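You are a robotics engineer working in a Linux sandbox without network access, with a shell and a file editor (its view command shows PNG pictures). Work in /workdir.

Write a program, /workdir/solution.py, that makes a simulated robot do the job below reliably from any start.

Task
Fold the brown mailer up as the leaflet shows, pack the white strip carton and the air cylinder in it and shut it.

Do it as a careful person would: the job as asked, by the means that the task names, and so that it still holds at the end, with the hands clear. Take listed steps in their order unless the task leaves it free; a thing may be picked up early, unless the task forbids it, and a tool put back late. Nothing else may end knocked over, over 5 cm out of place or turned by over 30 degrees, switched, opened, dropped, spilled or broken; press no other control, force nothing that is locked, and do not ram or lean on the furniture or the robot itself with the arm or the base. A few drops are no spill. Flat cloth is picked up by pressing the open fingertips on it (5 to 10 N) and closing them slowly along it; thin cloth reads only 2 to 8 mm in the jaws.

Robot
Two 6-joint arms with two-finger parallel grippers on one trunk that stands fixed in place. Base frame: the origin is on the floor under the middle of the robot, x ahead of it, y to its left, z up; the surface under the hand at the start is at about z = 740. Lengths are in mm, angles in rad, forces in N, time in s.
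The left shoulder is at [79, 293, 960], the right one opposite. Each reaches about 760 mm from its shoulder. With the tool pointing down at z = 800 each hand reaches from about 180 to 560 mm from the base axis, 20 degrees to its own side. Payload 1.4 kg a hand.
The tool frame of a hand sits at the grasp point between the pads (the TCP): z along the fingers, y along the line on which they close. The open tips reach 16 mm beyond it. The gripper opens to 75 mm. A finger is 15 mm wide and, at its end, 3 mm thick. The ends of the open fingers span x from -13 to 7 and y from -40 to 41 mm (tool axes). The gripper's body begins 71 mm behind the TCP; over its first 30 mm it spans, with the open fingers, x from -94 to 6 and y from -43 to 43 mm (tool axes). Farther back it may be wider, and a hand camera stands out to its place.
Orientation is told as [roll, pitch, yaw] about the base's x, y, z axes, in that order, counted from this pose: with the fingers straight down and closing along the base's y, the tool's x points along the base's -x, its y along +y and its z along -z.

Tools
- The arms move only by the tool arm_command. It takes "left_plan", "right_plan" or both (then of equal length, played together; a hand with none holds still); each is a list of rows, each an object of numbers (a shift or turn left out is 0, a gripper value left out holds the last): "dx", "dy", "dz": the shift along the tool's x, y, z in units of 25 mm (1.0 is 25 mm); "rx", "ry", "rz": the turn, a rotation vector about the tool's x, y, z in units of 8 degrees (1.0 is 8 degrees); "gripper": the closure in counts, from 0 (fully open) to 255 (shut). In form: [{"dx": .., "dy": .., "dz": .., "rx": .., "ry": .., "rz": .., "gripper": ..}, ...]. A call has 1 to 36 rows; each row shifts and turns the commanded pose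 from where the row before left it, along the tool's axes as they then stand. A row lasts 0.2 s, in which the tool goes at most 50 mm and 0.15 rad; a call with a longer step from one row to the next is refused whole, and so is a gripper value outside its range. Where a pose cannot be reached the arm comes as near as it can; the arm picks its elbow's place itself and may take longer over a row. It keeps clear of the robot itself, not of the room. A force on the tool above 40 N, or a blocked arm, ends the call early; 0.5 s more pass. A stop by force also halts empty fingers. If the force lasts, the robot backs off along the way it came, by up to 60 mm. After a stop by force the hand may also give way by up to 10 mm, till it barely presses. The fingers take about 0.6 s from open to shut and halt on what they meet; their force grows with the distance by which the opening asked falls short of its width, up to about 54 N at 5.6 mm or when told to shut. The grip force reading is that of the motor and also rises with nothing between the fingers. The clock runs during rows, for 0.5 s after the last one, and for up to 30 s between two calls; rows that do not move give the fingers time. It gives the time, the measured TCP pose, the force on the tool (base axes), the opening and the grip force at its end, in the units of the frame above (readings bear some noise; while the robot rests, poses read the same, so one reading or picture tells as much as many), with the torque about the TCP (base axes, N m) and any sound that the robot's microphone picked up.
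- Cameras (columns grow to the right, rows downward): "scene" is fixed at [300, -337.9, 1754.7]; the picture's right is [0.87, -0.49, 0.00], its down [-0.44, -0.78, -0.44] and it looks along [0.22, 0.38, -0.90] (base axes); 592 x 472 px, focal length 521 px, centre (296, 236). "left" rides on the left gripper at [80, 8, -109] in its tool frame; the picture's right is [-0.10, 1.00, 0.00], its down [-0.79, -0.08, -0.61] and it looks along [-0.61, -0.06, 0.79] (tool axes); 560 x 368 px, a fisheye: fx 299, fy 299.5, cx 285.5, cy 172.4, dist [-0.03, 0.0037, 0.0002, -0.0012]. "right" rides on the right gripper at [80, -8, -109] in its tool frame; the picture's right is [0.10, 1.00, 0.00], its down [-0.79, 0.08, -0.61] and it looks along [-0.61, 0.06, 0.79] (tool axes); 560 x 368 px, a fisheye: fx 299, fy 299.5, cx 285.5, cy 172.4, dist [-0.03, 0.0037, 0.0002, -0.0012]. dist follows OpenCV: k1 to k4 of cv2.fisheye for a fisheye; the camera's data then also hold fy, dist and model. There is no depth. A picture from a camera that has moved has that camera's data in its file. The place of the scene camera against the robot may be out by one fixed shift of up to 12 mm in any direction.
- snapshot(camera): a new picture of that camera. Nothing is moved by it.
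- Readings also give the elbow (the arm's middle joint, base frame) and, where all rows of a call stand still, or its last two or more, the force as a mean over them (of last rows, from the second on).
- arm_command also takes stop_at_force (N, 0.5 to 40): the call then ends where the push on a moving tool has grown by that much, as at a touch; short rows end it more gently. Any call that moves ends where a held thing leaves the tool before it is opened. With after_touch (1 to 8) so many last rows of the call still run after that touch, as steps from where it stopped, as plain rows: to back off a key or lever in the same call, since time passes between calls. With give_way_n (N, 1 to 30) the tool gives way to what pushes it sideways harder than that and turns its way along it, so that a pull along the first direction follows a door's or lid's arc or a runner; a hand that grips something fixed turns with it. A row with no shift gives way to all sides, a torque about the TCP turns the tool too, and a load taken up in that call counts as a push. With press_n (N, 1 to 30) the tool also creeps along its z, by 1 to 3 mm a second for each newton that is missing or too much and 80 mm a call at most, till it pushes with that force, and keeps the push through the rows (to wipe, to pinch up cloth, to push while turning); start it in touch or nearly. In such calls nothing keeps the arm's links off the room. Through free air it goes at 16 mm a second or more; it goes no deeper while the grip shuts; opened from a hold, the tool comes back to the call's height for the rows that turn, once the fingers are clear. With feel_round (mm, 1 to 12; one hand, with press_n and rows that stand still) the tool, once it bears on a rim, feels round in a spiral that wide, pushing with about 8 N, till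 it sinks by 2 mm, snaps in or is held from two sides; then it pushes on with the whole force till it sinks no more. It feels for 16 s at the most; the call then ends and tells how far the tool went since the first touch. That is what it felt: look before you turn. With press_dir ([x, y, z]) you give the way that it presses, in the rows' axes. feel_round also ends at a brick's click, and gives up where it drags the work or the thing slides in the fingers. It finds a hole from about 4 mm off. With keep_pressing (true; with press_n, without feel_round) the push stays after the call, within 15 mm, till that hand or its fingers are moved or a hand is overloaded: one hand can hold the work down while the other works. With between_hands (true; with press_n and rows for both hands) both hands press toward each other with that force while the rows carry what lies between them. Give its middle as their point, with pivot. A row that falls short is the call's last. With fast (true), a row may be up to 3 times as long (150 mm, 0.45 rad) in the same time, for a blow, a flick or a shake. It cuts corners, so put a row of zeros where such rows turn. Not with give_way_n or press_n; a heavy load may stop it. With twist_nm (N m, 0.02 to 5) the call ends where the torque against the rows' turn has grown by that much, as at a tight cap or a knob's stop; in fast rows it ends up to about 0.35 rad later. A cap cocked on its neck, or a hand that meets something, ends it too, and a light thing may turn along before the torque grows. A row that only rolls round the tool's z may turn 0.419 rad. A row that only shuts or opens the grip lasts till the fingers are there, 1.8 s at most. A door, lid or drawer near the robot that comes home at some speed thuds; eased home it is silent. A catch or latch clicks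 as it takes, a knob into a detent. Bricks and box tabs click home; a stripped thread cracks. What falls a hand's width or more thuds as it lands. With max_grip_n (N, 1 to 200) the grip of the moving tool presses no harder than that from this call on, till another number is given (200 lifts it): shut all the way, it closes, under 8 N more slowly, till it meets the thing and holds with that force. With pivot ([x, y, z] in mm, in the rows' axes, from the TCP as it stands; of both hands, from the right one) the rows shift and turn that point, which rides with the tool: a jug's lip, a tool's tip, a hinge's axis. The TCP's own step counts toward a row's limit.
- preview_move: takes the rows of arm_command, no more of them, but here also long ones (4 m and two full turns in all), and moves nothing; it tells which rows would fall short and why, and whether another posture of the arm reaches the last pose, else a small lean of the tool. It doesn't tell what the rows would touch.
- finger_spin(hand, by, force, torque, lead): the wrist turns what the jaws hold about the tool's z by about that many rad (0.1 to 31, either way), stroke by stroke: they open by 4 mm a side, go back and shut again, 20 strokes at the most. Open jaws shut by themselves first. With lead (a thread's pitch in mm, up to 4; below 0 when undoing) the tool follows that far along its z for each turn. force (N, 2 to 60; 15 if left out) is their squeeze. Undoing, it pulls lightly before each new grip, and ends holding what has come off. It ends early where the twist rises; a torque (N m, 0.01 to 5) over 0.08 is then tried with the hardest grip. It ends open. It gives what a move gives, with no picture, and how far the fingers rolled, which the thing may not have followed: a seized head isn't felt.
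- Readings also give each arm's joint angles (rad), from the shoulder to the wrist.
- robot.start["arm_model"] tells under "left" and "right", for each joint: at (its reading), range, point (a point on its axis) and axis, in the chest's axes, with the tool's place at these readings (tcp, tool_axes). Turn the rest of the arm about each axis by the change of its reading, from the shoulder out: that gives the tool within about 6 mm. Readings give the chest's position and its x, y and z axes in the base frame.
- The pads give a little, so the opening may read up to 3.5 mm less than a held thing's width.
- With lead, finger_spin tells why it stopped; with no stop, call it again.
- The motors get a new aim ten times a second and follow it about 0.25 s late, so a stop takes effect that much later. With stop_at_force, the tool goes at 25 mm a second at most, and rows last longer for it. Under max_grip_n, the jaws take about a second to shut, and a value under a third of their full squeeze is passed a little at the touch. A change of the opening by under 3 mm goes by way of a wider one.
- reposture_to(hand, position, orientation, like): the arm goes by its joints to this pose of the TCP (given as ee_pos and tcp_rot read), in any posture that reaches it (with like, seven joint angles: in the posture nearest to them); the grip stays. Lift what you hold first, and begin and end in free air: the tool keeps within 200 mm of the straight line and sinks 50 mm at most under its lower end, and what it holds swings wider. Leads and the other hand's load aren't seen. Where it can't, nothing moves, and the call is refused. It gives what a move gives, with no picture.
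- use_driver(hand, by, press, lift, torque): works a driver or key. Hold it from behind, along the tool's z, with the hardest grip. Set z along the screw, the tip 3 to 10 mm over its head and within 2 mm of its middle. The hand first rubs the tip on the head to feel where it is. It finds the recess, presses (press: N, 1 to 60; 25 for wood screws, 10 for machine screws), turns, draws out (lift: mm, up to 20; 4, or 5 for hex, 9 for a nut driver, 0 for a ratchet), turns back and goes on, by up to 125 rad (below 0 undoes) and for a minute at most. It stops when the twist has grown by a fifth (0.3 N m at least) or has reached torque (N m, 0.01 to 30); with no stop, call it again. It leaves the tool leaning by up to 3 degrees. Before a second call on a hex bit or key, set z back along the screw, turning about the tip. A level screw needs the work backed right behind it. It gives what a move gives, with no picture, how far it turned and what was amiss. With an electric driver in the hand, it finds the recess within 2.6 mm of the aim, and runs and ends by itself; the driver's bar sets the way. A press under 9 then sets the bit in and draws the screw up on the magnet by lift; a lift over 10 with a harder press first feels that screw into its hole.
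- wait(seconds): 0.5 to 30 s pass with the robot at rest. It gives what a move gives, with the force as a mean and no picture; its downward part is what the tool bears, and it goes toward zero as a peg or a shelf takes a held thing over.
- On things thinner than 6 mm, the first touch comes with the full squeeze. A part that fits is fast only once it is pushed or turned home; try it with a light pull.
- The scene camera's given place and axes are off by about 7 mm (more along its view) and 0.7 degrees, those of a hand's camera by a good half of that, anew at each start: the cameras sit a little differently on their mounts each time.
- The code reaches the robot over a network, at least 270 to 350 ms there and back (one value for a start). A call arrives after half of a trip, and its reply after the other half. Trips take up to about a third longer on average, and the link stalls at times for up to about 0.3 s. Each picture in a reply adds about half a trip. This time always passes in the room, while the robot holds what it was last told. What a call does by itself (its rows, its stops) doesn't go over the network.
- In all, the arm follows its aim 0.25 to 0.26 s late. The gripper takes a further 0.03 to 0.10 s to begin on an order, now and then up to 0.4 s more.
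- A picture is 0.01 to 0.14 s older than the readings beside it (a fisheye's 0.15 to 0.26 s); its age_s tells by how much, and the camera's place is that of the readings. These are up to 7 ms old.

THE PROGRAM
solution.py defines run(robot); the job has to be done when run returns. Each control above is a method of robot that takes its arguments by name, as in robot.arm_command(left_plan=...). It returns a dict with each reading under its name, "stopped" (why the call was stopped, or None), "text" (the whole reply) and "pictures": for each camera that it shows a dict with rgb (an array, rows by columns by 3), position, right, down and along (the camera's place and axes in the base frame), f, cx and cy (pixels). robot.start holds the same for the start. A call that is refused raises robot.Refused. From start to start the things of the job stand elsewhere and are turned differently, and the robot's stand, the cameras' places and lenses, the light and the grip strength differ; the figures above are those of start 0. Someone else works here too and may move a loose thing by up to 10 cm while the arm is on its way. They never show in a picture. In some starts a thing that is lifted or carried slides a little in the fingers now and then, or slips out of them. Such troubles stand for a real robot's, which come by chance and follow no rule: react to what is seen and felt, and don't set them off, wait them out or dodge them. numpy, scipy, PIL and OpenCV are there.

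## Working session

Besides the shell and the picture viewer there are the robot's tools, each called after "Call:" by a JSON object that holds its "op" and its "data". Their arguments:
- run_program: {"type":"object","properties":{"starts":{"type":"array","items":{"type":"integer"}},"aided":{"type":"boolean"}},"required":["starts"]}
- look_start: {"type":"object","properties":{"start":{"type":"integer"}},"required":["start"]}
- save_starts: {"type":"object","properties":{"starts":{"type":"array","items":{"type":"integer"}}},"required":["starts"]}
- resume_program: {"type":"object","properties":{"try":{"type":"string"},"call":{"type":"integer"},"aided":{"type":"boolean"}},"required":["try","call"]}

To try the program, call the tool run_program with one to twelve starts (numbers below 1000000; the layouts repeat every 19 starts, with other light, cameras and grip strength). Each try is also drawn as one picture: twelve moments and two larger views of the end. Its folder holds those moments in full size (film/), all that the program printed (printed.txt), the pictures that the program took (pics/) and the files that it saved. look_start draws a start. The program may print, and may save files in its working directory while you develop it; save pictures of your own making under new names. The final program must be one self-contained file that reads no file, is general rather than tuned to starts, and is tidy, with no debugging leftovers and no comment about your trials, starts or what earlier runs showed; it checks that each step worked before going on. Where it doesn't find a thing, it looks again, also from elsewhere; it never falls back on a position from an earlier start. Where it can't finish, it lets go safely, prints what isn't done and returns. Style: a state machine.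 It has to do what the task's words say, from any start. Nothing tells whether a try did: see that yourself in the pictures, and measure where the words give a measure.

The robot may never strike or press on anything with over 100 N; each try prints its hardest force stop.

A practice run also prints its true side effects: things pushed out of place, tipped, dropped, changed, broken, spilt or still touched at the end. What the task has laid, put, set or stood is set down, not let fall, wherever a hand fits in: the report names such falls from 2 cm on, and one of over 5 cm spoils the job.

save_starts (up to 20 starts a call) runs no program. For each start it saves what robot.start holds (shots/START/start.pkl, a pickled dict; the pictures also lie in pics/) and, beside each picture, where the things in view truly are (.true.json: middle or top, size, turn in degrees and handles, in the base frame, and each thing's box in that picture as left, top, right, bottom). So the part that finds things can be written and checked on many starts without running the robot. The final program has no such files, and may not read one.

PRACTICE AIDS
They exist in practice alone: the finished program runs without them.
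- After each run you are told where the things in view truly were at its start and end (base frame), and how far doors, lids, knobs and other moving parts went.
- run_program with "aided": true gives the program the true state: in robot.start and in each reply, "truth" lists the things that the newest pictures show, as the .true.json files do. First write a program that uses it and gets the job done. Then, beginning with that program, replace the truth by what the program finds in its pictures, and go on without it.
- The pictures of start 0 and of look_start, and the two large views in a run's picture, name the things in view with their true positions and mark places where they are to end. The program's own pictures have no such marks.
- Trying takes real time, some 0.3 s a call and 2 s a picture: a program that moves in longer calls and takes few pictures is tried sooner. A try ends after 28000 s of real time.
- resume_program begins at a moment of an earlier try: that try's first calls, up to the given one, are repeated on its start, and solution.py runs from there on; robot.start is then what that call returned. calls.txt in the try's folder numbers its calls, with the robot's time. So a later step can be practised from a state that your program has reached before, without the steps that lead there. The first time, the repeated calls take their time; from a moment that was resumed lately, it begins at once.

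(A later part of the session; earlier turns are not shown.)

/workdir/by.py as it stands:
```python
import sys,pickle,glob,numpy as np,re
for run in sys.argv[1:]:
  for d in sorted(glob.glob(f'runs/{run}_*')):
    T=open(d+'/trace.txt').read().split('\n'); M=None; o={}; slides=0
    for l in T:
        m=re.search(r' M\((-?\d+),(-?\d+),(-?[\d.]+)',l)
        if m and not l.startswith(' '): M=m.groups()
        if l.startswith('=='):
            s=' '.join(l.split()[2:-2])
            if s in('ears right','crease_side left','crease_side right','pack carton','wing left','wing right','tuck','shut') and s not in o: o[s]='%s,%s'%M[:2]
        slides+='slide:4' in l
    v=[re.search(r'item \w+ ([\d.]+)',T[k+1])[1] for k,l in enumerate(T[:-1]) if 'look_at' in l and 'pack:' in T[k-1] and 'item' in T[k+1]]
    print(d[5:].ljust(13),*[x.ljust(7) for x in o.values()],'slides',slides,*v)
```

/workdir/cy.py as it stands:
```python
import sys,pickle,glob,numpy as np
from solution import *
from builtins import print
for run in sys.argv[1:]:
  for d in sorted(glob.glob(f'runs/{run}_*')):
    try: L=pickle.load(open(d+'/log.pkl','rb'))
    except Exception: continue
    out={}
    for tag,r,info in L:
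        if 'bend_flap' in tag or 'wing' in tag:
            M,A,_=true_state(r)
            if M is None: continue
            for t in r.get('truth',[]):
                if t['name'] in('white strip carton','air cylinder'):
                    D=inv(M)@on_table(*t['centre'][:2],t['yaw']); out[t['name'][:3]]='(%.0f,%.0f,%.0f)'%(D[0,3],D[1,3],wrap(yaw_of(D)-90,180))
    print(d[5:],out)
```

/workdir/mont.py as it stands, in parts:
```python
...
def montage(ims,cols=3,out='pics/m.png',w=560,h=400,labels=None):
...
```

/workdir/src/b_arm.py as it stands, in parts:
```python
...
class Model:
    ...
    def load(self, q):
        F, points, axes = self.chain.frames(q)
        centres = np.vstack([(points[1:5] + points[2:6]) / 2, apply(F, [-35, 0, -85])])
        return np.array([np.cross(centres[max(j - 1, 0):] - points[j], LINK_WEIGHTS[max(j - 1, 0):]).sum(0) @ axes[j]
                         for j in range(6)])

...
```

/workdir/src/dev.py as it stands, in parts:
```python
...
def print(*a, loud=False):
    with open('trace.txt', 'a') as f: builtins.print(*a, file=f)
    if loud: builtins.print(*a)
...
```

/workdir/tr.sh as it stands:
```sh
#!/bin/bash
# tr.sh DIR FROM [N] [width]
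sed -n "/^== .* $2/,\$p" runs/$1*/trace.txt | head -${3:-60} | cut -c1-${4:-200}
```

Call:
{"op": "run_program", "data": {"starts": [105,132,147,148,149,150,151,152,153,154,155,156], "aided": true}}

```text
start 105: the program ran to its end; ended at 1457 s after 540 calls; force stops 0; side effects: none; picture: runs/064_start105/film.png
truly, at the start (base frame, mm): brown mailer middle [421.0, -210.0, 741.0], turned -72.0 degrees; white strip carton middle [613.0, -381.0, 750.0], turned 14.0 degrees; brown mailer inside top [425.0, -209.0, 743.0], turned -72.0 degrees; air cylinder middle [569.0, 239.0, 749.0], turned 120.0 degrees; leaflet middle [345.0, 511.0, 873.0], turned 180.0 degrees; green plug gauge middle [532.0, -628.0, 782.0], turned -90.0 degrees; red plug gauge middle [532.0, -558.0, 782.0], turned -90.0 degrees; brown mailer right front ear middle [375.0, -358.0, 741.0], turned to -0.0 degrees (shut 90.0, open 0.0); brown mailer right inner wall middle [483.0, -405.0, 741.0], turned to 0.0 degrees (shut 90.0, open 0.0); yellow oil bottle middle [562.0, -702.0, 790.0], turned -90.0 degrees; brown mailer right wall top middle [473.0, -372.0, 741.0], turned to 0.0 degrees (shut 90.0, open 0.0); brown mailer right outer wall middle [462.0, -339.0, 741.0], turned to -0.0 degrees (shut 90.0, open 0.0); brown mailer front wall middle [335.0, -238.0, 741.0], turned to 0.0 degrees (shut 90.0, open 0.0)
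truly, at the end (base frame, mm): brown mailer middle [403.0, 16.0, 741.0], turned -90.0 degrees; leaflet middle [345.0, 513.0, 873.0], turned -180.0 degrees; brown mailer left wall top middle [402.0, 116.0, 805.0], turned to 78.6 degrees (shut 90.0, open 0.0); brown mailer left front ear middle [366.0, 115.0, 775.0], turned to 89.7 degrees (shut 90.0, open 0.0); red plug gauge middle [532.0, -558.0, 782.0], turned -90.0 degrees; brown mailer left outer wall middle [402.0, 119.0, 773.0], turned to 89.7 degrees (shut 90.0, open 0.0); green plug gauge middle [532.0, -628.0, 782.0], turned -90.0 degrees
truly, parts that move: brown mailer right front ear turns from 90 (shut) to 0 (open) degrees: -0 at the start, -7.2 to 146.4 on the way, 89.7 at the end; brown mailer right inner wall turns from 90 (shut) to 0 (open) degrees: 0 at the start, 0 to 136.7 on the way, 100.7 at the end; brown mailer right wall top turns from 90 (shut) to 0 (open) degrees: 0 at the start, 0 to 80.3 on the way, 78.5 at the end; brown mailer right outer wall turns from 90 (shut) to 0 (open) degrees: -0 at the start, -0.4 to 90.5 on the way, 89.7 at the end; brown mailer front wall turns from 90 (shut) to 0 (open) degrees: 0 at the start, 0 to 138.3 on the way, 83.4 at the end; brown mailer left inner wall turns from 90 (shut) to 0 (open) degrees: 0 at the start, 0 to 131.6 on the way, 100.6 at the end; brown mailer left back ear turns from 90 (shut) to 0 (open) degrees: 0 at the start, -9.5 to 153.9 on the way, 89.5 at the end; brown mailer left outer wall turns from 90 (shut) to 0 (open) degrees: -0 at the start, -0.5 to 90.7 on the way, 89.7 at the end
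END shut t=1456 ['M(403,16,0.0)', 'LFe=90', 'Li=101', 'Lo=90', 'Lt=79']

start 132: the program ran to its end; ended at 1270 s after 496 calls; force stops 0; side effects: none; picture: runs/064_start132/film.png
truly, at the start (base frame, mm): brown mailer middle [398.0, 30.0, 742.0], turned -109.0 degrees; white strip carton middle [615.0, -351.0, 750.0], turned -3.0 degrees; brown mailer inside top [402.0, 29.0, 743.0], turned -109.0 degrees; air cylinder middle [395.0, 284.0, 751.0], turned 98.0 degrees; brown mailer front wall middle [313.0, 60.0, 741.0], turned to 0.0 degrees (shut 90.0, open 0.0); brown mailer left front ear middle [356.0, 179.0, 741.0], turned to -0.0 degrees (shut 90.0, open 0.0); brown mailer right front ear middle [272.0, -59.0, 741.0], turned to 0.0 degrees (shut 90.0, open 0.0); brown mailer left outer wall middle [443.0, 157.0, 741.0], turned to -0.0 degrees (shut 90.0, open 0.0); brown mailer left wall top middle [455.0, 190.0, 741.0], turned to 0.0 degrees (shut 90.0, open 0.0); brown mailer right outer wall middle [353.0, -97.0, 742.0], turned to -0.0 degrees (shut 90.0, open 0.0); brown mailer left inner wall middle [466.0, 222.0, 741.0], turned to 0.0 degrees (shut 90.0, open 0.0); red plug gauge middle [532.0, -508.0, 782.0], turned -90.0 degrees; brown mailer right wall top middle [342.0, -130.0, 742.0], turned to -0.0 degrees (shut 90.0, open 0.0); brown mailer back wall middle [484.0, 0.0, 742.0], turned to -0.0 degrees (shut 90.0, open 0.0); green plug gauge middle [532.0, -578.0, 782.0], turned -90.0 degrees; brown mailer left back ear middle [524.0, 119.0, 742.0], turned to 0.0 degrees (shut 90.0, open 0.0)
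truly, at the end (base frame, mm): brown mailer middle [382.0, 8.0, 741.0], turned -94.0 degrees; leaflet middle [345.0, 561.0, 873.0], turned 180.0 degrees; brown mailer left wall top middle [389.0, 108.0, 805.0], turned to 77.9 degrees (shut 90.0, open 0.0); red plug gauge middle [532.0, -508.0, 782.0], turned -90.0 degrees; brown mailer left front ear middle [352.0, 110.0, 775.0], turned to 89.6 degrees (shut 90.0, open 0.0); green plug gauge middle [532.0, -578.0, 782.0], turned -90.0 degrees; brown mailer left outer wall middle [389.0, 111.0, 773.0], turned to 89.7 degrees (shut 90.0, open 0.0); brown mailer left inner wall middle [388.0, 104.0, 775.0], turned to 101.3 degrees (shut 90.0, open 0.0)
truly, parts that move: brown mailer front wall turns from 90 (shut) to 0 (open) degrees: 0 at the start, 0 to 137.7 on the way, 83.3 at the end; brown mailer left front ear turns from 90 (shut) to 0 (open) degrees: -0 at the start, -5.9 to 148 on the way, 89.6 at the end; brown mailer right front ear turns from 90 (shut) to 0 (open) degrees: 0 at the start, -5.9 to 143.7 on the way, 89.6 at the end; brown mailer left outer wall turns from 90 (shut) to 0 (open) degrees: -0 at the start, -0.7 to 90.5 on the way, 89.7 at the end; brown mailer left wall top turns from 90 (shut) to 0 (open) degrees: 0 at the start, 0 to 80.2 on the way, 77.9 at the end; brown mailer right outer wall turns from 90 (shut) to 0 (open) degrees: -0 at the start, -0 to 90.4 on the way, 89.6 at the end; brown mailer left inner wall turns from 90 (shut) to 0 (open) degrees: 0 at the start, 0 to 129 on the way, 101.3 at the end; brown mailer right wall top turns from 90 (shut) to 0 (open) degrees: -0 at the start, -0 to 80.2 on the way, 78.2 at the end
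TROUBLE 233 roll_side left a move was cut short (stopped in row 7 (left hand): the held thing left the tool; the commanded pose [('roll_side', 1643), ('latch', 1656), ('move', 966)]
END shut t=1270 ['M(382,8,-4.0)', 'LFe=90', 'Li=101', 'Lo=90', 'Lt=78']

start 147: the program ran to its end; ended at 1141 s after 429 calls; force stops 0; side effects: none; picture: runs/064_start147/film.png
truly, at the start (base frame, mm): brown mailer middle [404.0, 7.0, 741.0], turned -117.0 degrees; white strip carton middle [688.0, -392.0, 750.0], turned 51.0 degrees; brown mailer inside top [408.0, 6.0, 743.0], turned -117.0 degrees; air cylinder middle [419.0, 340.0, 749.0], turned -118.0 degrees; brown mailer left front ear middle [383.0, 160.0, 741.0], turned to -0.0 degrees (shut 90.0, open 0.0); brown mailer left outer wall middle [466.0, 127.0, 741.0], turned to -0.0 degrees (shut 90.0, open 0.0); brown mailer left wall top middle [482.0, 158.0, 741.0], turned to 0.0 degrees (shut 90.0, open 0.0); brown mailer front wall middle [324.0, 49.0, 741.0], turned to 0.0 degrees (shut 90.0, open 0.0); brown mailer left inner wall middle [498.0, 189.0, 741.0], turned to 0.0 degrees (shut 90.0, open 0.0); brown mailer left back ear middle [541.0, 79.0, 741.0], turned to 0.0 degrees (shut 90.0, open 0.0); brown mailer back wall middle [485.0, -34.0, 741.0], turned to -0.0 degrees (shut 90.0, open 0.0); brown mailer right front ear middle [267.0, -64.0, 741.0], turned to -0.0 degrees (shut 90.0, open 0.0); red plug gauge middle [532.0, -508.0, 782.0], turned -90.0 degrees; brown mailer right outer wall middle [342.0, -113.0, 741.0], turned to -0.0 degrees (shut 90.0, open 0.0); brown mailer left lid wing middle [617.0, 27.0, 741.0], turned to 0.0 degrees (shut 90.0, open 0.0); green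 plug gauge middle [532.0, -578.0, 782.0], turned -90.0 degrees
truly, at the end (base frame, mm): brown mailer middle [408.0, 15.0, 741.0], turned -91.0 degrees; leaflet middle [345.0, 561.0, 873.0], turned 180.0 degrees; brown mailer left wall top middle [411.0, 115.0, 805.0], turned to 78.4 degrees (shut 90.0, open 0.0); brown mailer left front ear middle [374.0, 116.0, 775.0], turned to 89.6 degrees (shut 90.0, open 0.0); red plug gauge middle [532.0, -508.0, 782.0], turned -90.0 degrees; green plug gauge middle [532.0, -578.0, 782.0], turned -90.0 degrees; brown mailer left outer wall middle [411.0, 119.0, 773.0], turned to 89.6 degrees (shut 90.0, open 0.0); brown mailer left inner wall middle [411.0, 112.0, 775.0], turned to 100.9 degrees (shut 90.0, open 0.0)
truly, parts that move: brown mailer left front ear turns from 90 (shut) to 0 (open) degrees: -0 at the start, -5.7 to 147.8 on the way, 89.6 at the end; brown mailer left outer wall turns from 90 (shut) to 0 (open) degrees: -0 at the start, -0.7 to 90.6 on the way, 89.6 at the end; brown mailer left wall top turns from 90 (shut) to 0 (open) degrees: 0 at the start, 0 to 80.8 on the way, 78.4 at the end; brown mailer front wall turns from 90 (shut) to 0 (open) degrees: 0 at the start, -0.2 to 137.6 on the way, 83.4 at the end; brown mailer left inner wall turns from 90 (shut) to 0 (open) degrees: 0 at the start, -0.1 to 126.8 on the way, 100.9 at the end; brown mailer left back ear turns from 90 (shut) to 0 (open) degrees: 0 at the start, -7.5 to 141.2 on the way, 89.5 at the end; brown mailer back wall turns from 90 (shut) to 0 (open) degrees: -0 at the start, -0 to 138.5 on the way, 88.1 at the end; brown mailer right front ear turns from 90 (shut) to 0 (open) degrees: -0 at the start, -5.7 to 147.7 on the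 way, 89.5 at the end
END shut t=1141 ['M(408,15,-1.0)', 'LFe=90', 'Li=101', 'Lo=90', 'Lt=78']

start 148: the program ran to its end; ended at 1117 s after 414 calls; force stops 0; side effects: none; picture: runs/064_start148/film.png
truly, at the start (base frame, mm): brown mailer middle [398.0, 80.0, 741.0], turned -59.0 degrees; white strip carton middle [493.0, -311.0, 750.0], turned 63.0 degrees; brown mailer inside top [401.0, 82.0, 743.0], turned -59.0 degrees; air cylinder middle [455.0, 320.0, 749.0], turned 66.0 degrees; leaflet middle [295.0, 611.0, 873.0], turned 180.0 degrees; red plug gauge middle [482.0, -458.0, 782.0], turned -90.0 degrees; green plug gauge middle [482.0, -528.0, 782.0], turned -90.0 degrees; brown mailer left inner wall middle [292.0, 254.0, 741.0], turned to 0.0 degrees (shut 90.0, open 0.0); yellow oil bottle middle [512.0, -602.0, 790.0], turned -90.0 degrees; brown mailer left wall top middle [310.0, 225.0, 741.0], turned to 0.0 degrees (shut 90.0, open 0.0); brown mailer left back ear middle [409.0, 234.0, 741.0], turned to 0.0 degrees (shut 90.0, open 0.0); brown mailer left outer wall middle [328.0, 195.0, 741.0], turned to -0.0 degrees (shut 90.0, open 0.0); brown mailer left lid wing middle [492.0, 272.0, 741.0], turned to 0.0 degrees (shut 90.0, open 0.0); brown mailer left front ear middle [256.0, 142.0, 741.0], turned to -0.0 degrees (shut 90.0, open 0.0); brown mailer right front ear middle [387.0, -74.0, 741.0], turned to -0.0 degrees (shut 90.0, open 0.0)
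truly, at the end (base frame, mm): brown mailer middle [403.0, 28.0, 741.0], turned -92.0 degrees; leaflet middle [295.0, 611.0, 873.0], turned 180.0 degrees; green plug gauge middle [482.0, -528.0, 782.0], turned -90.0 degrees; red plug gauge middle [482.0, -458.0, 782.0], turned -90.0 degrees; brown mailer left wall top middle [407.0, 128.0, 805.0], turned to 77.8 degrees (shut 90.0, open 0.0); yellow oil bottle middle [512.0, -602.0, 790.0], turned -90.0 degrees; brown mailer left front ear middle [370.0, 129.0, 775.0], turned to 89.5 degrees (shut 90.0, open 0.0); brown mailer left outer wall middle [407.0, 132.0, 773.0], turned to 89.6 degrees (shut 90.0, open 0.0); brown mailer left inner wall middle [406.0, 124.0, 775.0], turned to 101.4 degrees (shut 90.0, open 0.0)
truly, parts that move: brown mailer left inner wall turns from 90 (shut) to 0 (open) degrees: 0 at the start, -0.1 to 132.8 on the way, 101.4 at the end; brown mailer left wall top turns from 90 (shut) to 0 (open) degrees: 0 at the start, -0.2 to 79.9 on the way, 77.8 at the end; brown mailer left back ear turns from 90 (shut) to 0 (open) degrees: 0 at the start, -9 to 153.2 on the way, 89.5 at the end; brown mailer left outer wall turns from 90 (shut) to 0 (open) degrees: -0 at the start, -0.1 to 90.5 on the way, 89.6 at the end; brown mailer left lid wing turns from 90 (shut) to 0 (open) degrees: 0 at the start, 0 to 146.9 on the way, 89.1 at the end; brown mailer left front ear turns from 90 (shut) to 0 (open) degrees: -0 at the start, -8.4 to 146.6 on the way, 89.5 at the end; brown mailer right front ear turns from 90 (shut) to 0 (open) degrees: -0 at the start, -8.4 to 144.6 on the way, 89.5 at the end; brown mailer back wall turns from 90 (shut) to 0 (open) degrees: -0 at the start, -0 to 139.2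 on the way, 86 at the end
END shut t=1117 ['M(403,28,-2.0)', 'LFe=90', 'Li=101', 'Lo=90', 'Lt=78']

start 149: the program ran to its end; ended at 1130 s after 419 calls; force stops 0; side effects: none; picture: runs/064_start149/film.png
truly, at the start (base frame, mm): brown mailer middle [349.0, -28.0, 741.0], turned -73.0 degrees; white strip carton middle [549.0, -312.0, 750.0], turned -122.0 degrees; brown mailer inside top [353.0, -26.0, 743.0], turned -73.0 degrees; air cylinder middle [518.0, 346.0, 749.0], turned -21.0 degrees; brown mailer right front ear middle [301.0, -174.0, 741.0], turned to -0.0 degrees (shut 90.0, open 0.0); brown mailer right outer wall middle [388.0, -157.0, 741.0], turned to -0.0 degrees (shut 90.0, open 0.0); brown mailer front wall middle [263.0, -54.0, 741.0], turned to 0.0 degrees (shut 90.0, open 0.0); brown mailer left wall top middle [299.0, 135.0, 741.0], turned to 0.0 degrees (shut 90.0, open 0.0); brown mailer left inner wall middle [289.0, 168.0, 741.0], turned to 0.0 degrees (shut 90.0, open 0.0); brown mailer right wall top middle [399.0, -190.0, 741.0], turned to 0.0 degrees (shut 90.0, open 0.0); brown mailer left outer wall middle [310.0, 102.0, 741.0], turned to -0.0 degrees (shut 90.0, open 0.0); brown mailer right inner wall middle [409.0, -223.0, 741.0], turned to 0.0 degrees (shut 90.0, open 0.0); brown mailer left back ear middle [397.0, 119.0, 741.0], turned to 0.0 degrees (shut 90.0, open 0.0); brown mailer left front ear middle [227.0, 67.0, 741.0], turned to -0.0 degrees (shut 90.0, open 0.0); brown mailer right back ear middle [471.0, -122.0, 741.0], turned to 0.0 degrees (shut 90.0, open 0.0); brown mailer back wall middle [436.0, -1.0, 741.0], turned to -0.0 degrees (shut 90.0, open 0.0)
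truly, at the end (base frame, mm): brown mailer middle [394.0, 21.0, 741.0], turned -90.0 degrees; leaflet middle [295.0, 561.0, 873.0], turned 180.0 degrees; red plug gauge middle [482.0, -508.0, 782.0], turned -90.0 degrees; green plug gauge middle [482.0, -578.0, 782.0], turned -90.0 degrees; brown mailer left wall top middle [395.0, 121.0, 805.0], turned to 77.8 degrees (shut 90.0, open 0.0); brown mailer left front ear middle [358.0, 121.0, 774.0], turned to 89.5 degrees (shut 90.0, open 0.0); brown mailer left outer wall middle [395.0, 124.0, 773.0], turned to 89.7 degrees (shut 90.0, open 0.0); yellow oil bottle middle [512.0, -652.0, 790.0], turned -90.0 degrees; brown mailer left inner wall middle [395.0, 117.0, 775.0], turned to 101.4 degrees (shut 90.0, open 0.0)
truly, parts that move: brown mailer right front ear turns from 90 (shut) to 0 (open) degrees: -0 at the start, -6.9 to 144.5 on the way, 89.7 at the end; brown mailer right outer wall turns from 90 (shut) to 0 (open) degrees: -0 at the start, -0 to 90.4 on the way, 89.6 at the end; brown mailer front wall turns from 90 (shut) to 0 (open) degrees: 0 at the start, 0 to 138.2 on the way, 83.4 at the end; brown mailer left wall top turns from 90 (shut) to 0 (open) degrees: 0 at the start, 0 to 80 on the way, 77.8 at the end; brown mailer left inner wall turns from 90 (shut) to 0 (open) degrees: 0 at the start, 0 to 129.9 on the way, 101.4 at the end; brown mailer right wall top turns from 90 (shut) to 0 (open) degrees: 0 at the start, -0.1 to 81.5 on the way, 79.4 at the end; brown mailer left outer wall turns from 90 (shut) to 0 (open) degrees: -0 at the start, -0.1 to 90.4 on the way, 89.7 at the end; brown mailer right inner wall turns from 90 (shut) to 0 (open) degrees: 0 at the start, -0.1 to 137 on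 the way, 99.9 at the end
END shut t=1129 ['M(394,21,0.0)', 'LFe=90', 'Li=101', 'Lo=90', 'Lt=78']

start 150: the program ran to its end; ended at 1119 s after 400 calls; force stops 0; side effects: none; picture: runs/064_start150/film.png
truly, at the start (base frame, mm): brown mailer middle [298.0, -78.0, 741.0], turned -55.0 degrees; white strip carton middle [450.0, -396.0, 750.0], turned 138.0 degrees; brown mailer inside top [302.0, -76.0, 743.0], turned -55.0 degrees; air cylinder middle [353.0, 300.0, 749.0], turned 133.0 degrees; brown mailer left outer wall middle [222.0, 33.0, 741.0], turned to -0.0 degrees (shut 90.0, open 0.0); brown mailer left back ear middle [300.0, 76.0, 741.0], turned to 0.0 degrees (shut 90.0, open 0.0); brown mailer left wall top middle [202.0, 62.0, 741.0], turned to 0.0 degrees (shut 90.0, open 0.0); brown mailer left inner wall middle [182.0, 90.0, 741.0], turned to 0.0 degrees (shut 90.0, open 0.0); brown mailer back wall middle [373.0, -26.0, 741.0], turned to -0.0 degrees (shut 90.0, open 0.0); brown mailer left front ear middle [153.0, -25.0, 741.0], turned to -0.0 degrees (shut 90.0, open 0.0); brown mailer left lid wing middle [381.0, 119.0, 741.0], turned to 0.0 degrees (shut 90.0, open 0.0); brown mailer right front ear middle [297.0, -233.0, 741.0], turned to -0.0 degrees (shut 90.0, open 0.0); brown mailer right outer wall middle [375.0, -189.0, 741.0], turned to -0.0 degrees (shut 90.0, open 0.0); brown mailer front wall middle [224.0, -129.0, 741.0], turned to 0.0 degrees (shut 90.0, open 0.0); brown mailer right wall top middle [395.0, -218.0, 741.0], turned to 0.0 degrees (shut 90.0, open 0.0); brown mailer lid middle [446.0, 24.0, 741.0], turned to -0.0 degrees (shut 90.0, open 0.0)
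truly, at the end (base frame, mm): brown mailer middle [396.0, 23.0, 741.0], turned -92.0 degrees; leaflet middle [245.0, 561.0, 873.0], turned 180.0 degrees; red plug gauge middle [432.0, -508.0, 782.0], turned -90.0 degrees; green plug gauge middle [432.0, -578.0, 782.0], turned -90.0 degrees; yellow oil bottle middle [462.0, -652.0, 790.0], turned -90.0 degrees; brown mailer left wall top middle [400.0, 123.0, 805.0], turned to 78.2 degrees (shut 90.0, open 0.0); brown mailer left front ear middle [364.0, 124.0, 775.0], turned to 89.5 degrees (shut 90.0, open 0.0); brown mailer left outer wall middle [400.0, 126.0, 773.0], turned to 89.6 degrees (shut 90.0, open 0.0); brown mailer left inner wall middle [400.0, 119.0, 775.0], turned to 101.0 degrees (shut 90.0, open 0.0)
truly, parts that move: brown mailer left outer wall turns from 90 (shut) to 0 (open) degrees: -0 at the start, -0 to 90.5 on the way, 89.6 at the end; brown mailer left back ear turns from 90 (shut) to 0 (open) degrees: 0 at the start, -10.4 to 152 on the way, 89.5 at the end; brown mailer left wall top turns from 90 (shut) to 0 (open) degrees: 0 at the start, 0 to 80 on the way, 78.2 at the end; brown mailer left inner wall turns from 90 (shut) to 0 (open) degrees: 0 at the start, 0 to 133.5 on the way, 101 at the end; brown mailer back wall turns from 90 (shut) to 0 (open) degrees: -0 at the start, -0 to 139.9 on the way, 86.7 at the end; brown mailer left front ear turns from 90 (shut) to 0 (open) degrees: -0 at the start, -9.4 to 150.2 on the way, 89.5 at the end; brown mailer left lid wing turns from 90 (shut) to 0 (open) degrees: 0 at the start, 0 to 150 on the way, 89.1 at the end; brown mailer right front ear turns from 90 (shut) to 0 (open) degrees: -0 at the start, -9.4 to 145 on the way,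 89.5 at the end
END shut t=1119 ['M(396,23,-2.0)', 'LFe=90', 'Li=101', 'Lo=90', 'Lt=78']

start 151: the program ran to its end; ended at 1390 s after 544 calls; force stops 0; side effects: none; picture: runs/064_start151/film.png
truly, at the start (base frame, mm): brown mailer middle [398.0, 30.0, 742.0], turned -109.0 degrees; white strip carton middle [615.0, -351.0, 750.0], turned -3.0 degrees; brown mailer inside top [402.0, 29.0, 743.0], turned -109.0 degrees; air cylinder middle [395.0, 284.0, 751.0], turned 98.0 degrees; brown mailer left front ear middle [356.0, 179.0, 741.0], turned to -0.0 degrees (shut 90.0, open 0.0); brown mailer front wall middle [313.0, 60.0, 741.0], turned to 0.0 degrees (shut 90.0, open 0.0); brown mailer left outer wall middle [443.0, 157.0, 741.0], turned to -0.0 degrees (shut 90.0, open 0.0); brown mailer left wall top middle [455.0, 190.0, 741.0], turned to 0.0 degrees (shut 90.0, open 0.0); red plug gauge middle [532.0, -508.0, 782.0], turned -90.0 degrees; green plug gauge middle [532.0, -578.0, 782.0], turned -90.0 degrees; brown mailer left inner wall middle [466.0, 222.0, 741.0], turned to 0.0 degrees (shut 90.0, open 0.0); brown mailer right front ear middle [272.0, -59.0, 741.0], turned to 0.0 degrees (shut 90.0, open 0.0); brown mailer left back ear middle [524.0, 119.0, 742.0], turned to 0.0 degrees (shut 90.0, open 0.0); brown mailer back wall middle [484.0, 0.0, 742.0], turned to -0.0 degrees (shut 90.0, open 0.0); brown mailer right outer wall middle [353.0, -97.0, 742.0], turned to -0.0 degrees (shut 90.0, open 0.0); yellow oil bottle middle [562.0, -652.0, 790.0], turned -90.0 degrees
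truly, at the end (base frame, mm): brown mailer middle [395.0, 15.0, 741.0], turned -95.0 degrees; brown mailer left wall top middle [403.0, 114.0, 805.0], turned to 78.5 degrees (shut 90.0, open 0.0); red plug gauge middle [532.0, -508.0, 782.0], turned -90.0 degrees; green plug gauge middle [532.0, -578.0, 782.0], turned -90.0 degrees; brown mailer left front ear middle [367.0, 117.0, 775.0], turned to 89.6 degrees (shut 90.0, open 0.0); brown mailer left outer wall middle [403.0, 118.0, 773.0], turned to 89.6 degrees (shut 90.0, open 0.0); yellow oil bottle middle [562.0, -652.0, 790.0], turned -90.0 degrees
truly, parts that move: brown mailer left front ear turns from 90 (shut) to 0 (open) degrees: -0 at the start, -6.2 to 149.7 on the way, 89.6 at the end; brown mailer front wall turns from 90 (shut) to 0 (open) degrees: 0 at the start, 0 to 137.8 on the way, 83.4 at the end; brown mailer left outer wall turns from 90 (shut) to 0 (open) degrees: -0 at the start, -0.8 to 90.7 on the way, 89.6 at the end; brown mailer left wall top turns from 90 (shut) to 0 (open) degrees: 0 at the start, 0 to 80.3 on the way, 78.5 at the end; brown mailer left inner wall turns from 90 (shut) to 0 (open) degrees: 0 at the start, -0.1 to 129.5 on the way, 100.7 at the end; brown mailer right front ear turns from 90 (shut) to 0 (open) degrees: 0 at the start, -6.2 to 148.7 on the way, 89.6 at the end; brown mailer left back ear turns from 90 (shut) to 0 (open) degrees: 0 at the start, -6.1 to 147.9 on the way, 89.5 at the end; brown mailer back wall turns from 90 (shut) to 0 (open) degrees: -0 at the start, -0 to 137.8 on the way, 87.9 at the end
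END shut t=1390 ['M(395,15,-5.0)', 'LFe=90', 'Li=101', 'Lo=90', 'Lt=78', 'Lw=89']

start 152: the program ran to its end; ended at 1110 s after 421 calls; force stops 1, the hardest at 40 N; side effects: none; picture: runs/064_start152/film.png
truly, at the start (base frame, mm): brown mailer middle [430.0, 6.0, 741.0], turned -116.0 degrees; white strip carton middle [627.0, -292.0, 750.0], turned -51.0 degrees; brown mailer inside top [433.0, 5.0, 743.0], turned -116.0 degrees; air cylinder middle [553.0, 355.0, 749.0], turned -72.0 degrees; leaflet middle [345.0, 662.0, 873.0], turned -180.0 degrees; green plug gauge middle [532.0, -478.0, 782.0], turned -90.0 degrees; red plug gauge middle [532.0, -408.0, 782.0], turned -90.0 degrees; yellow oil bottle middle [562.0, -552.0, 790.0], turned -90.0 degrees; brown mailer right inner wall middle [339.0, -176.0, 741.0], turned to 0.0 degrees (shut 90.0, open 0.0); brown mailer right wall top middle [354.0, -146.0, 741.0], turned to 0.0 degrees (shut 90.0, open 0.0); brown mailer right back ear middle [454.0, -146.0, 741.0], turned to 0.0 degrees (shut 90.0, open 0.0); brown mailer left front ear middle [406.0, 159.0, 741.0], turned to -0.0 degrees (shut 90.0, open 0.0); brown mailer right lid wing middle [540.0, -177.0, 741.0], turned to 0.0 degrees (shut 90.0, open 0.0)
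truly, at the end (base frame, mm): brown mailer middle [400.0, 12.0, 741.0], turned -91.0 degrees; leaflet middle [345.0, 662.0, 873.0], turned -180.0 degrees; brown mailer left wall top middle [401.0, 112.0, 805.0], turned to 78.2 degrees (shut 90.0, open 0.0); green plug gauge middle [532.0, -478.0, 782.0], turned -90.0 degrees; brown mailer left front ear middle [364.0, 112.0, 775.0], turned to 89.6 degrees (shut 90.0, open 0.0); brown mailer left outer wall middle [401.0, 115.0, 773.0], turned to 89.6 degrees (shut 90.0, open 0.0); brown mailer left inner wall middle [401.0, 108.0, 775.0], turned to 101.0 degrees (shut 90.0, open 0.0); red plug gauge middle [532.0, -408.0, 782.0], turned -90.0 degrees; yellow oil bottle middle [562.0, -552.0, 790.0], turned -90.0 degrees
truly, parts that move: brown mailer right inner wall turns from 90 (shut) to 0 (open) degrees: 0 at the start, -0.1 to 131.8 on the way, 102.5 at the end; brown mailer right wall top turns from 90 (shut) to 0 (open) degrees: 0 at the start, 0 to 80.3 on the way, 76.7 at the end; brown mailer right back ear turns from 90 (shut) to 0 (open) degrees: 0 at the start, -9.6 to 136.2 on the way, 89.5 at the end; brown mailer left front ear turns from 90 (shut) to 0 (open) degrees: -0 at the start, -5.4 to 148.4 on the way, 89.6 at the end; brown mailer right lid wing turns from 90 (shut) to 0 (open) degrees: 0 at the start, 0 to 143.3 on the way, 89.1 at the end; brown mailer left outer wall turns from 90 (shut) to 0 (open) degrees: -0 at the start, -0.6 to 90.7 on the way, 89.6 at the end; brown mailer left wall top turns from 90 (shut) to 0 (open) degrees: 0 at the start, 0 to 80.2 on the way, 78.2 at the end; brown mailer left inner wall turns from 90 (shut) to 0 (open) degrees: 0 at the start, 0 to 131.4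 on the way, 101 at the end
TROUBLE 62 turn_blank a move was cut short (stopped in row 19 (left hand): the force on the tool passed its limit at 40 N  [('turn_blank', 1315), ('drag', 1298), ('go', 371)]
END shut t=1110 ['M(400,12,-1.0)', 'LFe=90', 'Li=101', 'Lo=90', 'Lt=78', 'Lw=89']

start 153: the program ran to its end; ended at 1101 s after 418 calls; force stops 0; side effects: none; picture: runs/064_start153/film.png
truly, at the start (base frame, mm): brown mailer middle [396.0, -80.0, 741.0], turned -123.0 degrees; white strip carton middle [562.0, -358.0, 750.0], turned 16.0 degrees; brown mailer inside top [399.0, -82.0, 743.0], turned -123.0 degrees; air cylinder middle [551.0, 249.0, 749.0], turned 42.0 degrees; leaflet middle [345.0, 561.0, 873.0], turned 180.0 degrees; green plug gauge middle [532.0, -578.0, 782.0], turned -90.0 degrees; red plug gauge middle [532.0, -508.0, 782.0], turned -90.0 degrees; yellow oil bottle middle [562.0, -652.0, 790.0], turned -90.0 degrees; brown mailer right inner wall middle [285.0, -251.0, 741.0], turned to 0.0 degrees (shut 90.0, open 0.0); brown mailer right wall top middle [304.0, -223.0, 741.0], turned to 0.0 degrees (shut 90.0, open 0.0); brown mailer right back ear middle [402.0, -234.0, 741.0], turned to 0.0 degrees (shut 90.0, open 0.0); brown mailer right lid wing middle [484.0, -275.0, 741.0], turned to 0.0 degrees (shut 90.0, open 0.0); brown mailer left front ear middle [389.0, 74.0, 741.0], turned to -0.0 degrees (shut 90.0, open 0.0); brown mailer right outer wall middle [323.0, -193.0, 741.0], turned to -0.0 degrees (shut 90.0, open 0.0)
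truly, at the end (base frame, mm): brown mailer middle [393.0, 17.0, 741.0], turned -91.0 degrees; leaflet middle [345.0, 561.0, 873.0], turned 180.0 degrees; brown mailer left wall top middle [395.0, 117.0, 805.0], turned to 79.7 degrees (shut 90.0, open 0.0); brown mailer left front ear middle [359.0, 118.0, 774.0], turned to 89.7 degrees (shut 90.0, open 0.0); red plug gauge middle [532.0, -508.0, 782.0], turned -90.0 degrees; green plug gauge middle [532.0, -578.0, 782.0], turned -90.0 degrees; brown mailer left outer wall middle [395.0, 121.0, 773.0], turned to 89.6 degrees (shut 90.0, open 0.0); brown mailer left inner wall middle [395.0, 114.0, 775.0], turned to 99.6 degrees (shut 90.0, open 0.0)
truly, parts that move: brown mailer right inner wall turns from 90 (shut) to 0 (open) degrees: 0 at the start, 0 to 135.8 on the way, 100.3 at the end; brown mailer right wall top turns from 90 (shut) to 0 (open) degrees: 0 at the start, 0 to 80.7 on the way, 78.9 at the end; brown mailer right back ear turns from 90 (shut) to 0 (open) degrees: 0 at the start, -8.2 to 134.7 on the way, 89.5 at the end; brown mailer right lid wing turns from 90 (shut) to 0 (open) degrees: 0 at the start, 0 to 144.2 on the way, 89.1 at the end; brown mailer left front ear turns from 90 (shut) to 0 (open) degrees: -0 at the start, -7 to 150.5 on the way, 89.7 at the end; brown mailer right outer wall turns from 90 (shut) to 0 (open) degrees: -0 at the start, -0 to 90.4 on the way, 89.6 at the end; brown mailer left outer wall turns from 90 (shut) to 0 (open) degrees: -0 at the start, -0.6 to 90.7 on the way, 89.6 at the end; brown mailer left wall top turns from 90 (shut) to 0 (open) degrees: 0 at the start, 0 to 81.9 on the way, 79.7 at the end
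END shut t=1101 ['M(393,17,-1.0)', 'LFe=90', 'Li=100', 'Lo=90', 'Lt=80']

start 154: the program ran to its end; ended at 1145 s after 424 calls; force stops 0; side effects: none; picture: runs/064_start154/film.png
truly, at the start (base frame, mm): brown mailer middle [296.0, -91.0, 741.0], turned -73.0 degrees; white strip carton middle [532.0, -256.0, 750.0], turned -169.0 degrees; brown mailer inside top [300.0, -90.0, 743.0], turned -73.0 degrees; air cylinder middle [354.0, 269.0, 749.0], turned 126.0 degrees; brown mailer left wall top middle [245.0, 71.0, 741.0], turned to 0.0 degrees (shut 90.0, open 0.0); brown mailer left outer wall middle [255.0, 38.0, 741.0], turned to -0.0 degrees (shut 90.0, open 0.0); brown mailer left inner wall middle [234.0, 104.0, 741.0], turned to 0.0 degrees (shut 90.0, open 0.0); brown mailer left back ear middle [343.0, 56.0, 741.0], turned to 0.0 degrees (shut 90.0, open 0.0); brown mailer left front ear middle [173.0, 3.0, 741.0], turned to -0.0 degrees (shut 90.0, open 0.0); brown mailer left lid wing middle [433.0, 73.0, 741.0], turned to 0.0 degrees (shut 90.0, open 0.0); brown mailer back wall middle [382.0, -64.0, 741.0], turned to -0.0 degrees (shut 90.0, open 0.0); red plug gauge middle [432.0, -508.0, 782.0], turned -90.0 degrees; brown mailer front wall middle [210.0, -118.0, 741.0], turned to 0.0 degrees (shut 90.0, open 0.0); green plug gauge middle [432.0, -578.0, 782.0], turned -90.0 degrees; brown mailer lid middle [467.0, -37.0, 741.0], turned to -0.0 degrees (shut 90.0, open 0.0); brown mailer right inner wall middle [357.0, -286.0, 741.0], turned to 0.0 degrees (shut 90.0, open 0.0)
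truly, at the end (base frame, mm): brown mailer middle [404.0, 2.0, 741.0], turned -93.0 degrees; leaflet middle [245.0, 561.0, 873.0], turned 180.0 degrees; green plug gauge middle [432.0, -578.0, 782.0], turned -90.0 degrees; red plug gauge middle [432.0, -508.0, 782.0], turned -90.0 degrees; yellow oil bottle middle [462.0, -652.0, 790.0], turned -90.0 degrees; brown mailer left wall top middle [410.0, 102.0, 805.0], turned to 78.3 degrees (shut 90.0, open 0.0); brown mailer left front ear middle [374.0, 104.0, 775.0], turned to 89.5 degrees (shut 90.0, open 0.0); brown mailer left outer wall middle [410.0, 105.0, 773.0], turned to 89.6 degrees (shut 90.0, open 0.0); brown mailer left inner wall middle [410.0, 98.0, 775.0], turned to 100.9 degrees (shut 90.0, open 0.0)
truly, parts that move: brown mailer left wall top turns from 90 (shut) to 0 (open) degrees: 0 at the start, 0 to 80.3 on the way, 78.3 at the end; brown mailer left outer wall turns from 90 (shut) to 0 (open) degrees: -0 at the start, -0 to 90.8 on the way, 89.6 at the end; brown mailer left inner wall turns from 90 (shut) to 0 (open) degrees: 0 at the start, 0 to 127.8 on the way, 100.9 at the end; brown mailer left back ear turns from 90 (shut) to 0 (open) degrees: 0 at the start, -7.1 to 143.4 on the way, 89.5 at the end; brown mailer left front ear turns from 90 (shut) to 0 (open) degrees: -0 at the start, -5.3 to 148.8 on the way, 89.5 at the end; brown mailer left lid wing turns from 90 (shut) to 0 (open) degrees: 0 at the start, 0 to 147.2 on the way, 89.1 at the end; brown mailer back wall turns from 90 (shut) to 0 (open) degrees: -0 at the start, -0.1 to 138.3 on the way, 86.6 at the end; brown mailer front wall turns from 90 (shut) to 0 (open) degrees: 0 at the start, 0 to 137.4 on the way,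 83.4 at the end
END shut t=1145 ['M(404,2,-3.0)', 'LFe=90', 'Li=101', 'Lo=90', 'Lt=78']

start 155: the program ran to its end; ended at 810 s after 199 calls; force stops 0; side effects: none; picture: runs/064_start155/film.png
truly, at the start (base frame, mm): brown mailer middle [325.0, 156.0, 741.0], turned -118.0 degrees; white strip carton middle [496.0, -216.0, 750.0], turned -76.0 degrees; brown mailer inside top [329.0, 154.0, 743.0], turned -118.0 degrees; air cylinder middle [275.0, 361.0, 751.0], turned -19.0 degrees; red plug gauge middle [432.0, -408.0, 782.0], turned -90.0 degrees; green plug gauge middle [432.0, -478.0, 782.0], turned -90.0 degrees; brown mailer left front ear middle [306.0, 309.0, 741.0], turned to -0.0 degrees (shut 90.0, open 0.0); brown mailer front wall middle [245.0, 199.0, 742.0], turned to 0.0 degrees (shut 90.0, open 0.0); brown mailer left outer wall middle [389.0, 275.0, 741.0], turned to -0.0 degrees (shut 90.0, open 0.0); brown mailer left wall top middle [405.0, 306.0, 741.0], turned to -0.0 degrees (shut 90.0, open 0.0); yellow oil bottle middle [462.0, -552.0, 790.0], turned -90.0 degrees; brown mailer left inner wall middle [421.0, 336.0, 741.0], turned to -0.0 degrees (shut 90.0, open 0.0); brown mailer left back ear middle [463.0, 226.0, 741.0], turned to 0.0 degrees (shut 90.0, open 0.0); brown mailer back wall middle [405.0, 114.0, 741.0], turned to -0.0 degrees (shut 90.0, open 0.0); brown mailer right front ear middle [187.0, 87.0, 741.0], turned to -0.0 degrees (shut 90.0, open 0.0); brown mailer right outer wall middle [262.0, 37.0, 741.0], turned to 0.0 degrees (shut 90.0, open 0.0)
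truly, at the end (base frame, mm): brown mailer middle [325.0, 156.0, 741.0], turned -118.0 degrees; white strip carton middle [551.0, -309.0, 750.0], turned 25.0 degrees; brown mailer inside top [329.0, 154.0, 743.0], turned -118.0 degrees; air cylinder middle [275.0, 361.0, 751.0], turned -19.0 degrees; brown mailer left front ear middle [306.0, 309.0, 741.0], turned to -0.0 degrees (shut 90.0, open 0.0); green plug gauge middle [432.0, -478.0, 782.0], turned -90.0 degrees; brown mailer left inner wall middle [421.0, 336.0, 741.0], turned to -0.0 degrees (shut 90.0, open 0.0); leaflet middle [245.0, 661.0, 873.0], turned 180.0 degrees; brown mailer left wall top middle [405.0, 306.0, 741.0], turned to -0.0 degrees (shut 90.0, open 0.0); brown mailer left outer wall middle [389.0, 275.0, 741.0], turned to -0.0 degrees (shut 90.0, open 0.0); yellow oil bottle middle [462.0, -552.0, 790.0], turned -90.0 degrees; red plug gauge middle [432.0, -408.0, 782.0], turned -90.0 degrees; brown mailer front wall middle [245.0, 199.0, 742.0], turned to 0.0 degrees (shut 90.0, open 0.0); brown mailer left back ear middle [463.0, 226.0, 741.0], turned to 0.0 degrees (shut 90.0, open 0.0)
truly, parts that move: brown mailer left front ear turns from 90 (shut) to 0 (open) degrees: -0 at the start, -0 to -0 on the way, -0 at the end; brown mailer front wall turns from 90 (shut) to 0 (open) degrees: 0 at the start, 0 to 0 on the way, 0 at the end; brown mailer left outer wall turns from 90 (shut) to 0 (open) degrees: -0 at the start, -0 to -0 on the way, -0 at the end; brown mailer left wall top turns from 90 (shut) to 0 (open) degrees: -0 at the start, -0 to -0 on the way, -0 at the end; brown mailer left inner wall turns from 90 (shut) to 0 (open) degrees: -0 at the start, -0 to -0 on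 the way, -0 at the end; brown mailer left back ear turns from 90 (shut) to 0 (open) degrees: 0 at the start, 0 to 0 on the way, 0 at the end; brown mailer back wall turns from 90 (shut) to 0 (open) degrees: -0 at the start, -0 to -0 on the way, -0 at the end; brown mailer right front ear turns from 90 (shut) to 0 (open) degrees: -0 at the start, -0 to -0 on the way, -0 at the end
TROUBLE 59 clear_table the cylinder lies out of reach [('clear_table', 1262), ('transfer', 1230), ('pick', 1185)]
TROUBLE 77 clear_table the cylinder lies out of reach [('clear_table', 1262), ('transfer', 1230), ('pick', 1185)]
TROUBLE 92 clear_table the cylinder lies out of reach [('clear_table', 1262), ('transfer', 1230), ('pick', 1185)]
TROUBLE 107 clear_table the cylinder lies out of reach [('clear_table', 1262), ('transfer', 1230), ('pick', 1185)]
TROUBLE 122 clear_table the cylinder lies out of reach [('clear_table', 1262), ('transfer', 1230), ('pick', 1185)]
TROUBLE 137 clear_table the cylinder lies out of reach [('clear_table', 1262), ('transfer', 1230), ('pick', 1185)]
TROUBLE 152 clear_table the cylinder lies out of reach [('clear_table', 1262), ('transfer', 1230), ('pick', 1185)]
TROUBLE 167 clear_table the cylinder lies out of reach [('clear_table', 1262), ('transfer', 1230), ('pick', 1185)]
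TROUBLE 182 clear_table the cylinder lies out of reach [('clear_table', 1262), ('transfer', 1230), ('pick', 1185)]
TROUBLE 197 clear_table the cylinder lies out of reach [('clear_table', 1262), ('transfer', 1230), ('pick', 1185)]
END clear_table t=810 ['M(325,156,-28.0)']

start 156: the program ran to its end; ended at 1118 s after 426 calls; force stops 0; side effects: none; picture: runs/064_start156/film.png
truly, at the start (base frame, mm): brown mailer middle [255.0, -80.0, 742.0], turned -103.0 degrees; white strip carton middle [517.0, -266.0, 752.0], turned -74.0 degrees; brown mailer inside top [259.0, -81.0, 743.0], turned -103.0 degrees; air cylinder middle [358.0, 289.0, 749.0], turned -55.0 degrees; brown mailer left outer wall middle [287.0, 52.0, 742.0], turned to -0.0 degrees (shut 90.0, open 0.0); brown mailer left wall top middle [295.0, 86.0, 742.0], turned to -0.0 degrees (shut 90.0, open 0.0); brown mailer left front ear middle [198.0, 64.0, 742.0], turned to -0.0 degrees (shut 90.0, open 0.0); brown mailer left inner wall middle [303.0, 119.0, 742.0], turned to -0.0 degrees (shut 90.0, open 0.0); brown mailer left back ear middle [371.0, 22.0, 742.0], turned to 0.0 degrees (shut 90.0, open 0.0); green plug gauge middle [382.0, -528.0, 782.0], turned -90.0 degrees; red plug gauge middle [382.0, -458.0, 782.0], turned -90.0 degrees; brown mailer front wall middle [167.0, -59.0, 742.0], turned to -0.0 degrees (shut 90.0, open 0.0); brown mailer back wall middle [343.0, -101.0, 742.0], turned to -0.0 degrees (shut 90.0, open 0.0); yellow oil bottle middle [412.0, -602.0, 790.0], turned -90.0 degrees; brown mailer left lid wing middle [457.0, -9.0, 741.0], turned to 0.0 degrees (shut 90.0, open 0.0); brown mailer lid middle [430.0, -121.0, 741.0],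 turned to -0.0 degrees (shut 90.0, open 0.0)
truly, at the end (base frame, mm): brown mailer middle [397.0, 12.0, 741.0], turned -93.0 degrees; green plug gauge middle [382.0, -528.0, 782.0], turned -90.0 degrees; leaflet middle [195.0, 611.0, 873.0], turned 180.0 degrees; red plug gauge middle [382.0, -458.0, 782.0], turned -90.0 degrees; yellow oil bottle middle [412.0, -602.0, 790.0], turned -90.0 degrees; brown mailer left wall top middle [402.0, 112.0, 805.0], turned to 77.9 degrees (shut 90.0, open 0.0); brown mailer left front ear middle [366.0, 114.0, 774.0], turned to 89.5 degrees (shut 90.0, open 0.0); brown mailer left outer wall middle [402.0, 115.0, 773.0], turned to 89.6 degrees (shut 90.0, open 0.0); brown mailer left inner wall middle [402.0, 108.0, 775.0], turned to 101.3 degrees (shut 90.0, open 0.0)
truly, parts that move: brown mailer left outer wall turns from 90 (shut) to 0 (open) degrees: -0 at the start, -0 to 90.4 on the way, 89.6 at the end; brown mailer left wall top turns from 90 (shut) to 0 (open) degrees: -0 at the start, -0 to 79.9 on the way, 77.9 at the end; brown mailer left front ear turns from 90 (shut) to 0 (open) degrees: -0 at the start, -7.6 to 147.8 on the way, 89.5 at the end; brown mailer left inner wall turns from 90 (shut) to 0 (open) degrees: -0 at the start, -0 to 128.4 on the way, 101.3 at the end; brown mailer left back ear turns from 90 (shut) to 0 (open) degrees: 0 at the start, -7.7 to 139.4 on the way, 89.5 at the end; brown mailer front wall turns from 90 (shut) to 0 (open) degrees: -0 at the start, -0 to 138.6 on the way, 83.4 at the end; brown mailer back wall turns from 90 (shut) to 0 (open) degrees: -0 at the start, -0 to 138.6 on the way, 86.3 at the end; brown mailer left lid wing turns from 90 (shut) to 0 (open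) degrees: 0 at the start, -0.1 to 144.8 on the way, 89.1 at the end
END shut t=1117 ['M(397,12,-3.0)', 'LFe=90', 'Li=101', 'Lo=90', 'Lt=78']
```

```bash
cd /workdir; cp -r src old/src_064; ./tr.sh 064_start155 clear_table 40 170 | grep -v 'see 0' | grep -E 'item|TROUBLE|pick|transfer|==' | head -20; python3 cy.py 064; python3 by.py 064
```

```text
== 37 clear_table t=77 07:01:14
   item carton 0.40 (285,-574,108) err(293.9,-288.1,3.5)
   item carton 0.42 (312,-593,120) err(318.7,-267.2,16.0)
   item carton 0.88 (493,-219,-77) err(-0.7,-1.1,-1.0)
   item cylinder 0.89 (266,360,-20) err(-8.1,-1.1,-1.0)
50 pick:8 r(281,-196,100)d(0,-0,2)F(-1,-2,-0)w75
   item carton 0.87 (495,-221,-77) err(2.4,0.4,-1.0)
52 pick:18 r(329,-248,7)d(1,1,4)F(0,0,0)w75
53 pick:19 r(329,-248,7)d(-1,1,2)F(-2,-1,1)w44
54 transfer:9 r(329,-248,42)d(-4,-2,-6)F(0,1,-2)w44
55 transfer:10 r(426,-302,42)d(-2,-0,-1)F(-6,-3,-1)w44
56 transfer:11 r(426,-302,21)d(-2,-0,0)F(-0,0,-1)w44
TROUBLE 59 clear_table the cylinder lies out of reach [('clear_table', 1262), ('transfer', 1230), ('pick', 1185)]
== 65 clear_table t=203 07:06:37
064_start105 {'whi': '(31,-4,-2)', 'air': '(-18,8,0)'}
064_start132 {'whi': '(31,-8,-3)', 'air': '(-18,14,-3)'}
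064_start147 {'whi': '(29,-2,-1)', 'air': '(-22,14,-3)'}
064_start148 {'whi': '(31,-2,-2)', 'air': '(-23,-14,0)'}
064_start149 {'whi': '(31,4,1)', 'air': '(-23,-10,-1)'}
064_start150 {'whi': '(31,-1,-3)', 'air': '(-23,11,0)'}
064_start151 {'whi': '(32,-1,-2)', 'air': '(-22,-14,0)'}
064_start152 {'whi': '(30,-7,-4)', 'air': '(-23,11,1)'}
064_start153 {'whi': '(33,-3,-2)', 'air': '(-19,-11,-2)'}
064_start154 {'whi': '(31,1,-2)', 'air': '(-22,11,0)'}
064_start155 {}
064_start156 {'whi': '(32,6,1)', 'air': '(-21,-14,0)'}
064_start105  375,7   376,7   388,-1  400,11  395,14  395,14  395,14  403,16  slides 2 0.77 0.73 0.86
064_start132  386,9   387,9   399,6   408,15  397,14  386,11  386,11  382,8   slides 4 0.75 0.71 0.87
064_start147  377,8   379,8   393,0   407,11  403,16  403,15  403,16  408,15  slides 2 0.76 0.73 0.85
064_start148  381,21  381,22  390,14  404,24  396,27  396,27  396,27  403,28  slides 2 0.74 0.72 0.88
064_start149  373,12  373,13  385,7   395,18  387,20  387,20  387,20  394,21  slides 2 0.73 0.75 0.87
064_start150  373,13  375,13  383,11  396,21  390,24  390,24  390,24  396,23  slides 2 0.75 0.77 0.88
064_start151  380,12  380,11  387,2   398,11  387,13  387,13  387,13  395,15  slides 2 0.74 0.72 0.87
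064_start152  379,8   380,8   389,3   401,10  395,12  395,12  395,12  400,12  slides 2 0.75 0.74 0.88
064_start153  378,13  378,13  386,4   396,12  384,17  385,17  385,17  393,17  slides 3 0.75 0.71 0.88
064_start154  385,1   387,2   398,-9  409,0   402,4   401,4   401,4   404,2   slides 2 0.75 0.76 0.88
064_start155  slides 0
064_start156  371,9   372,10  384,5   395,10  388,11  388,11  388,11  397,12  slides 2 0.75 0.76 0.88
```

```bash
cd /workdir && python3 - <<'E'
import pickle,mont
L=pickle.load(open('runs/064_start155/log.pkl','rb'))
P=[(t,p['rgb']) for t,r,_ in L[:60] if t.startswith('snap') for c,p in r['pictures'].items() if c=='scene']
print([t for t,_ in P])
mont.montage([P[0][1],P[-1][1]],2,labels=[P[0][0],P[-1][0]],w=592,h=472)
E
```

```text
['snap 6 overviews:10', 'snap 39 overviews:10', 'snap 42 overviews:10', 'snap 45 overviews:10', 'snap 48 overviews:10']
```

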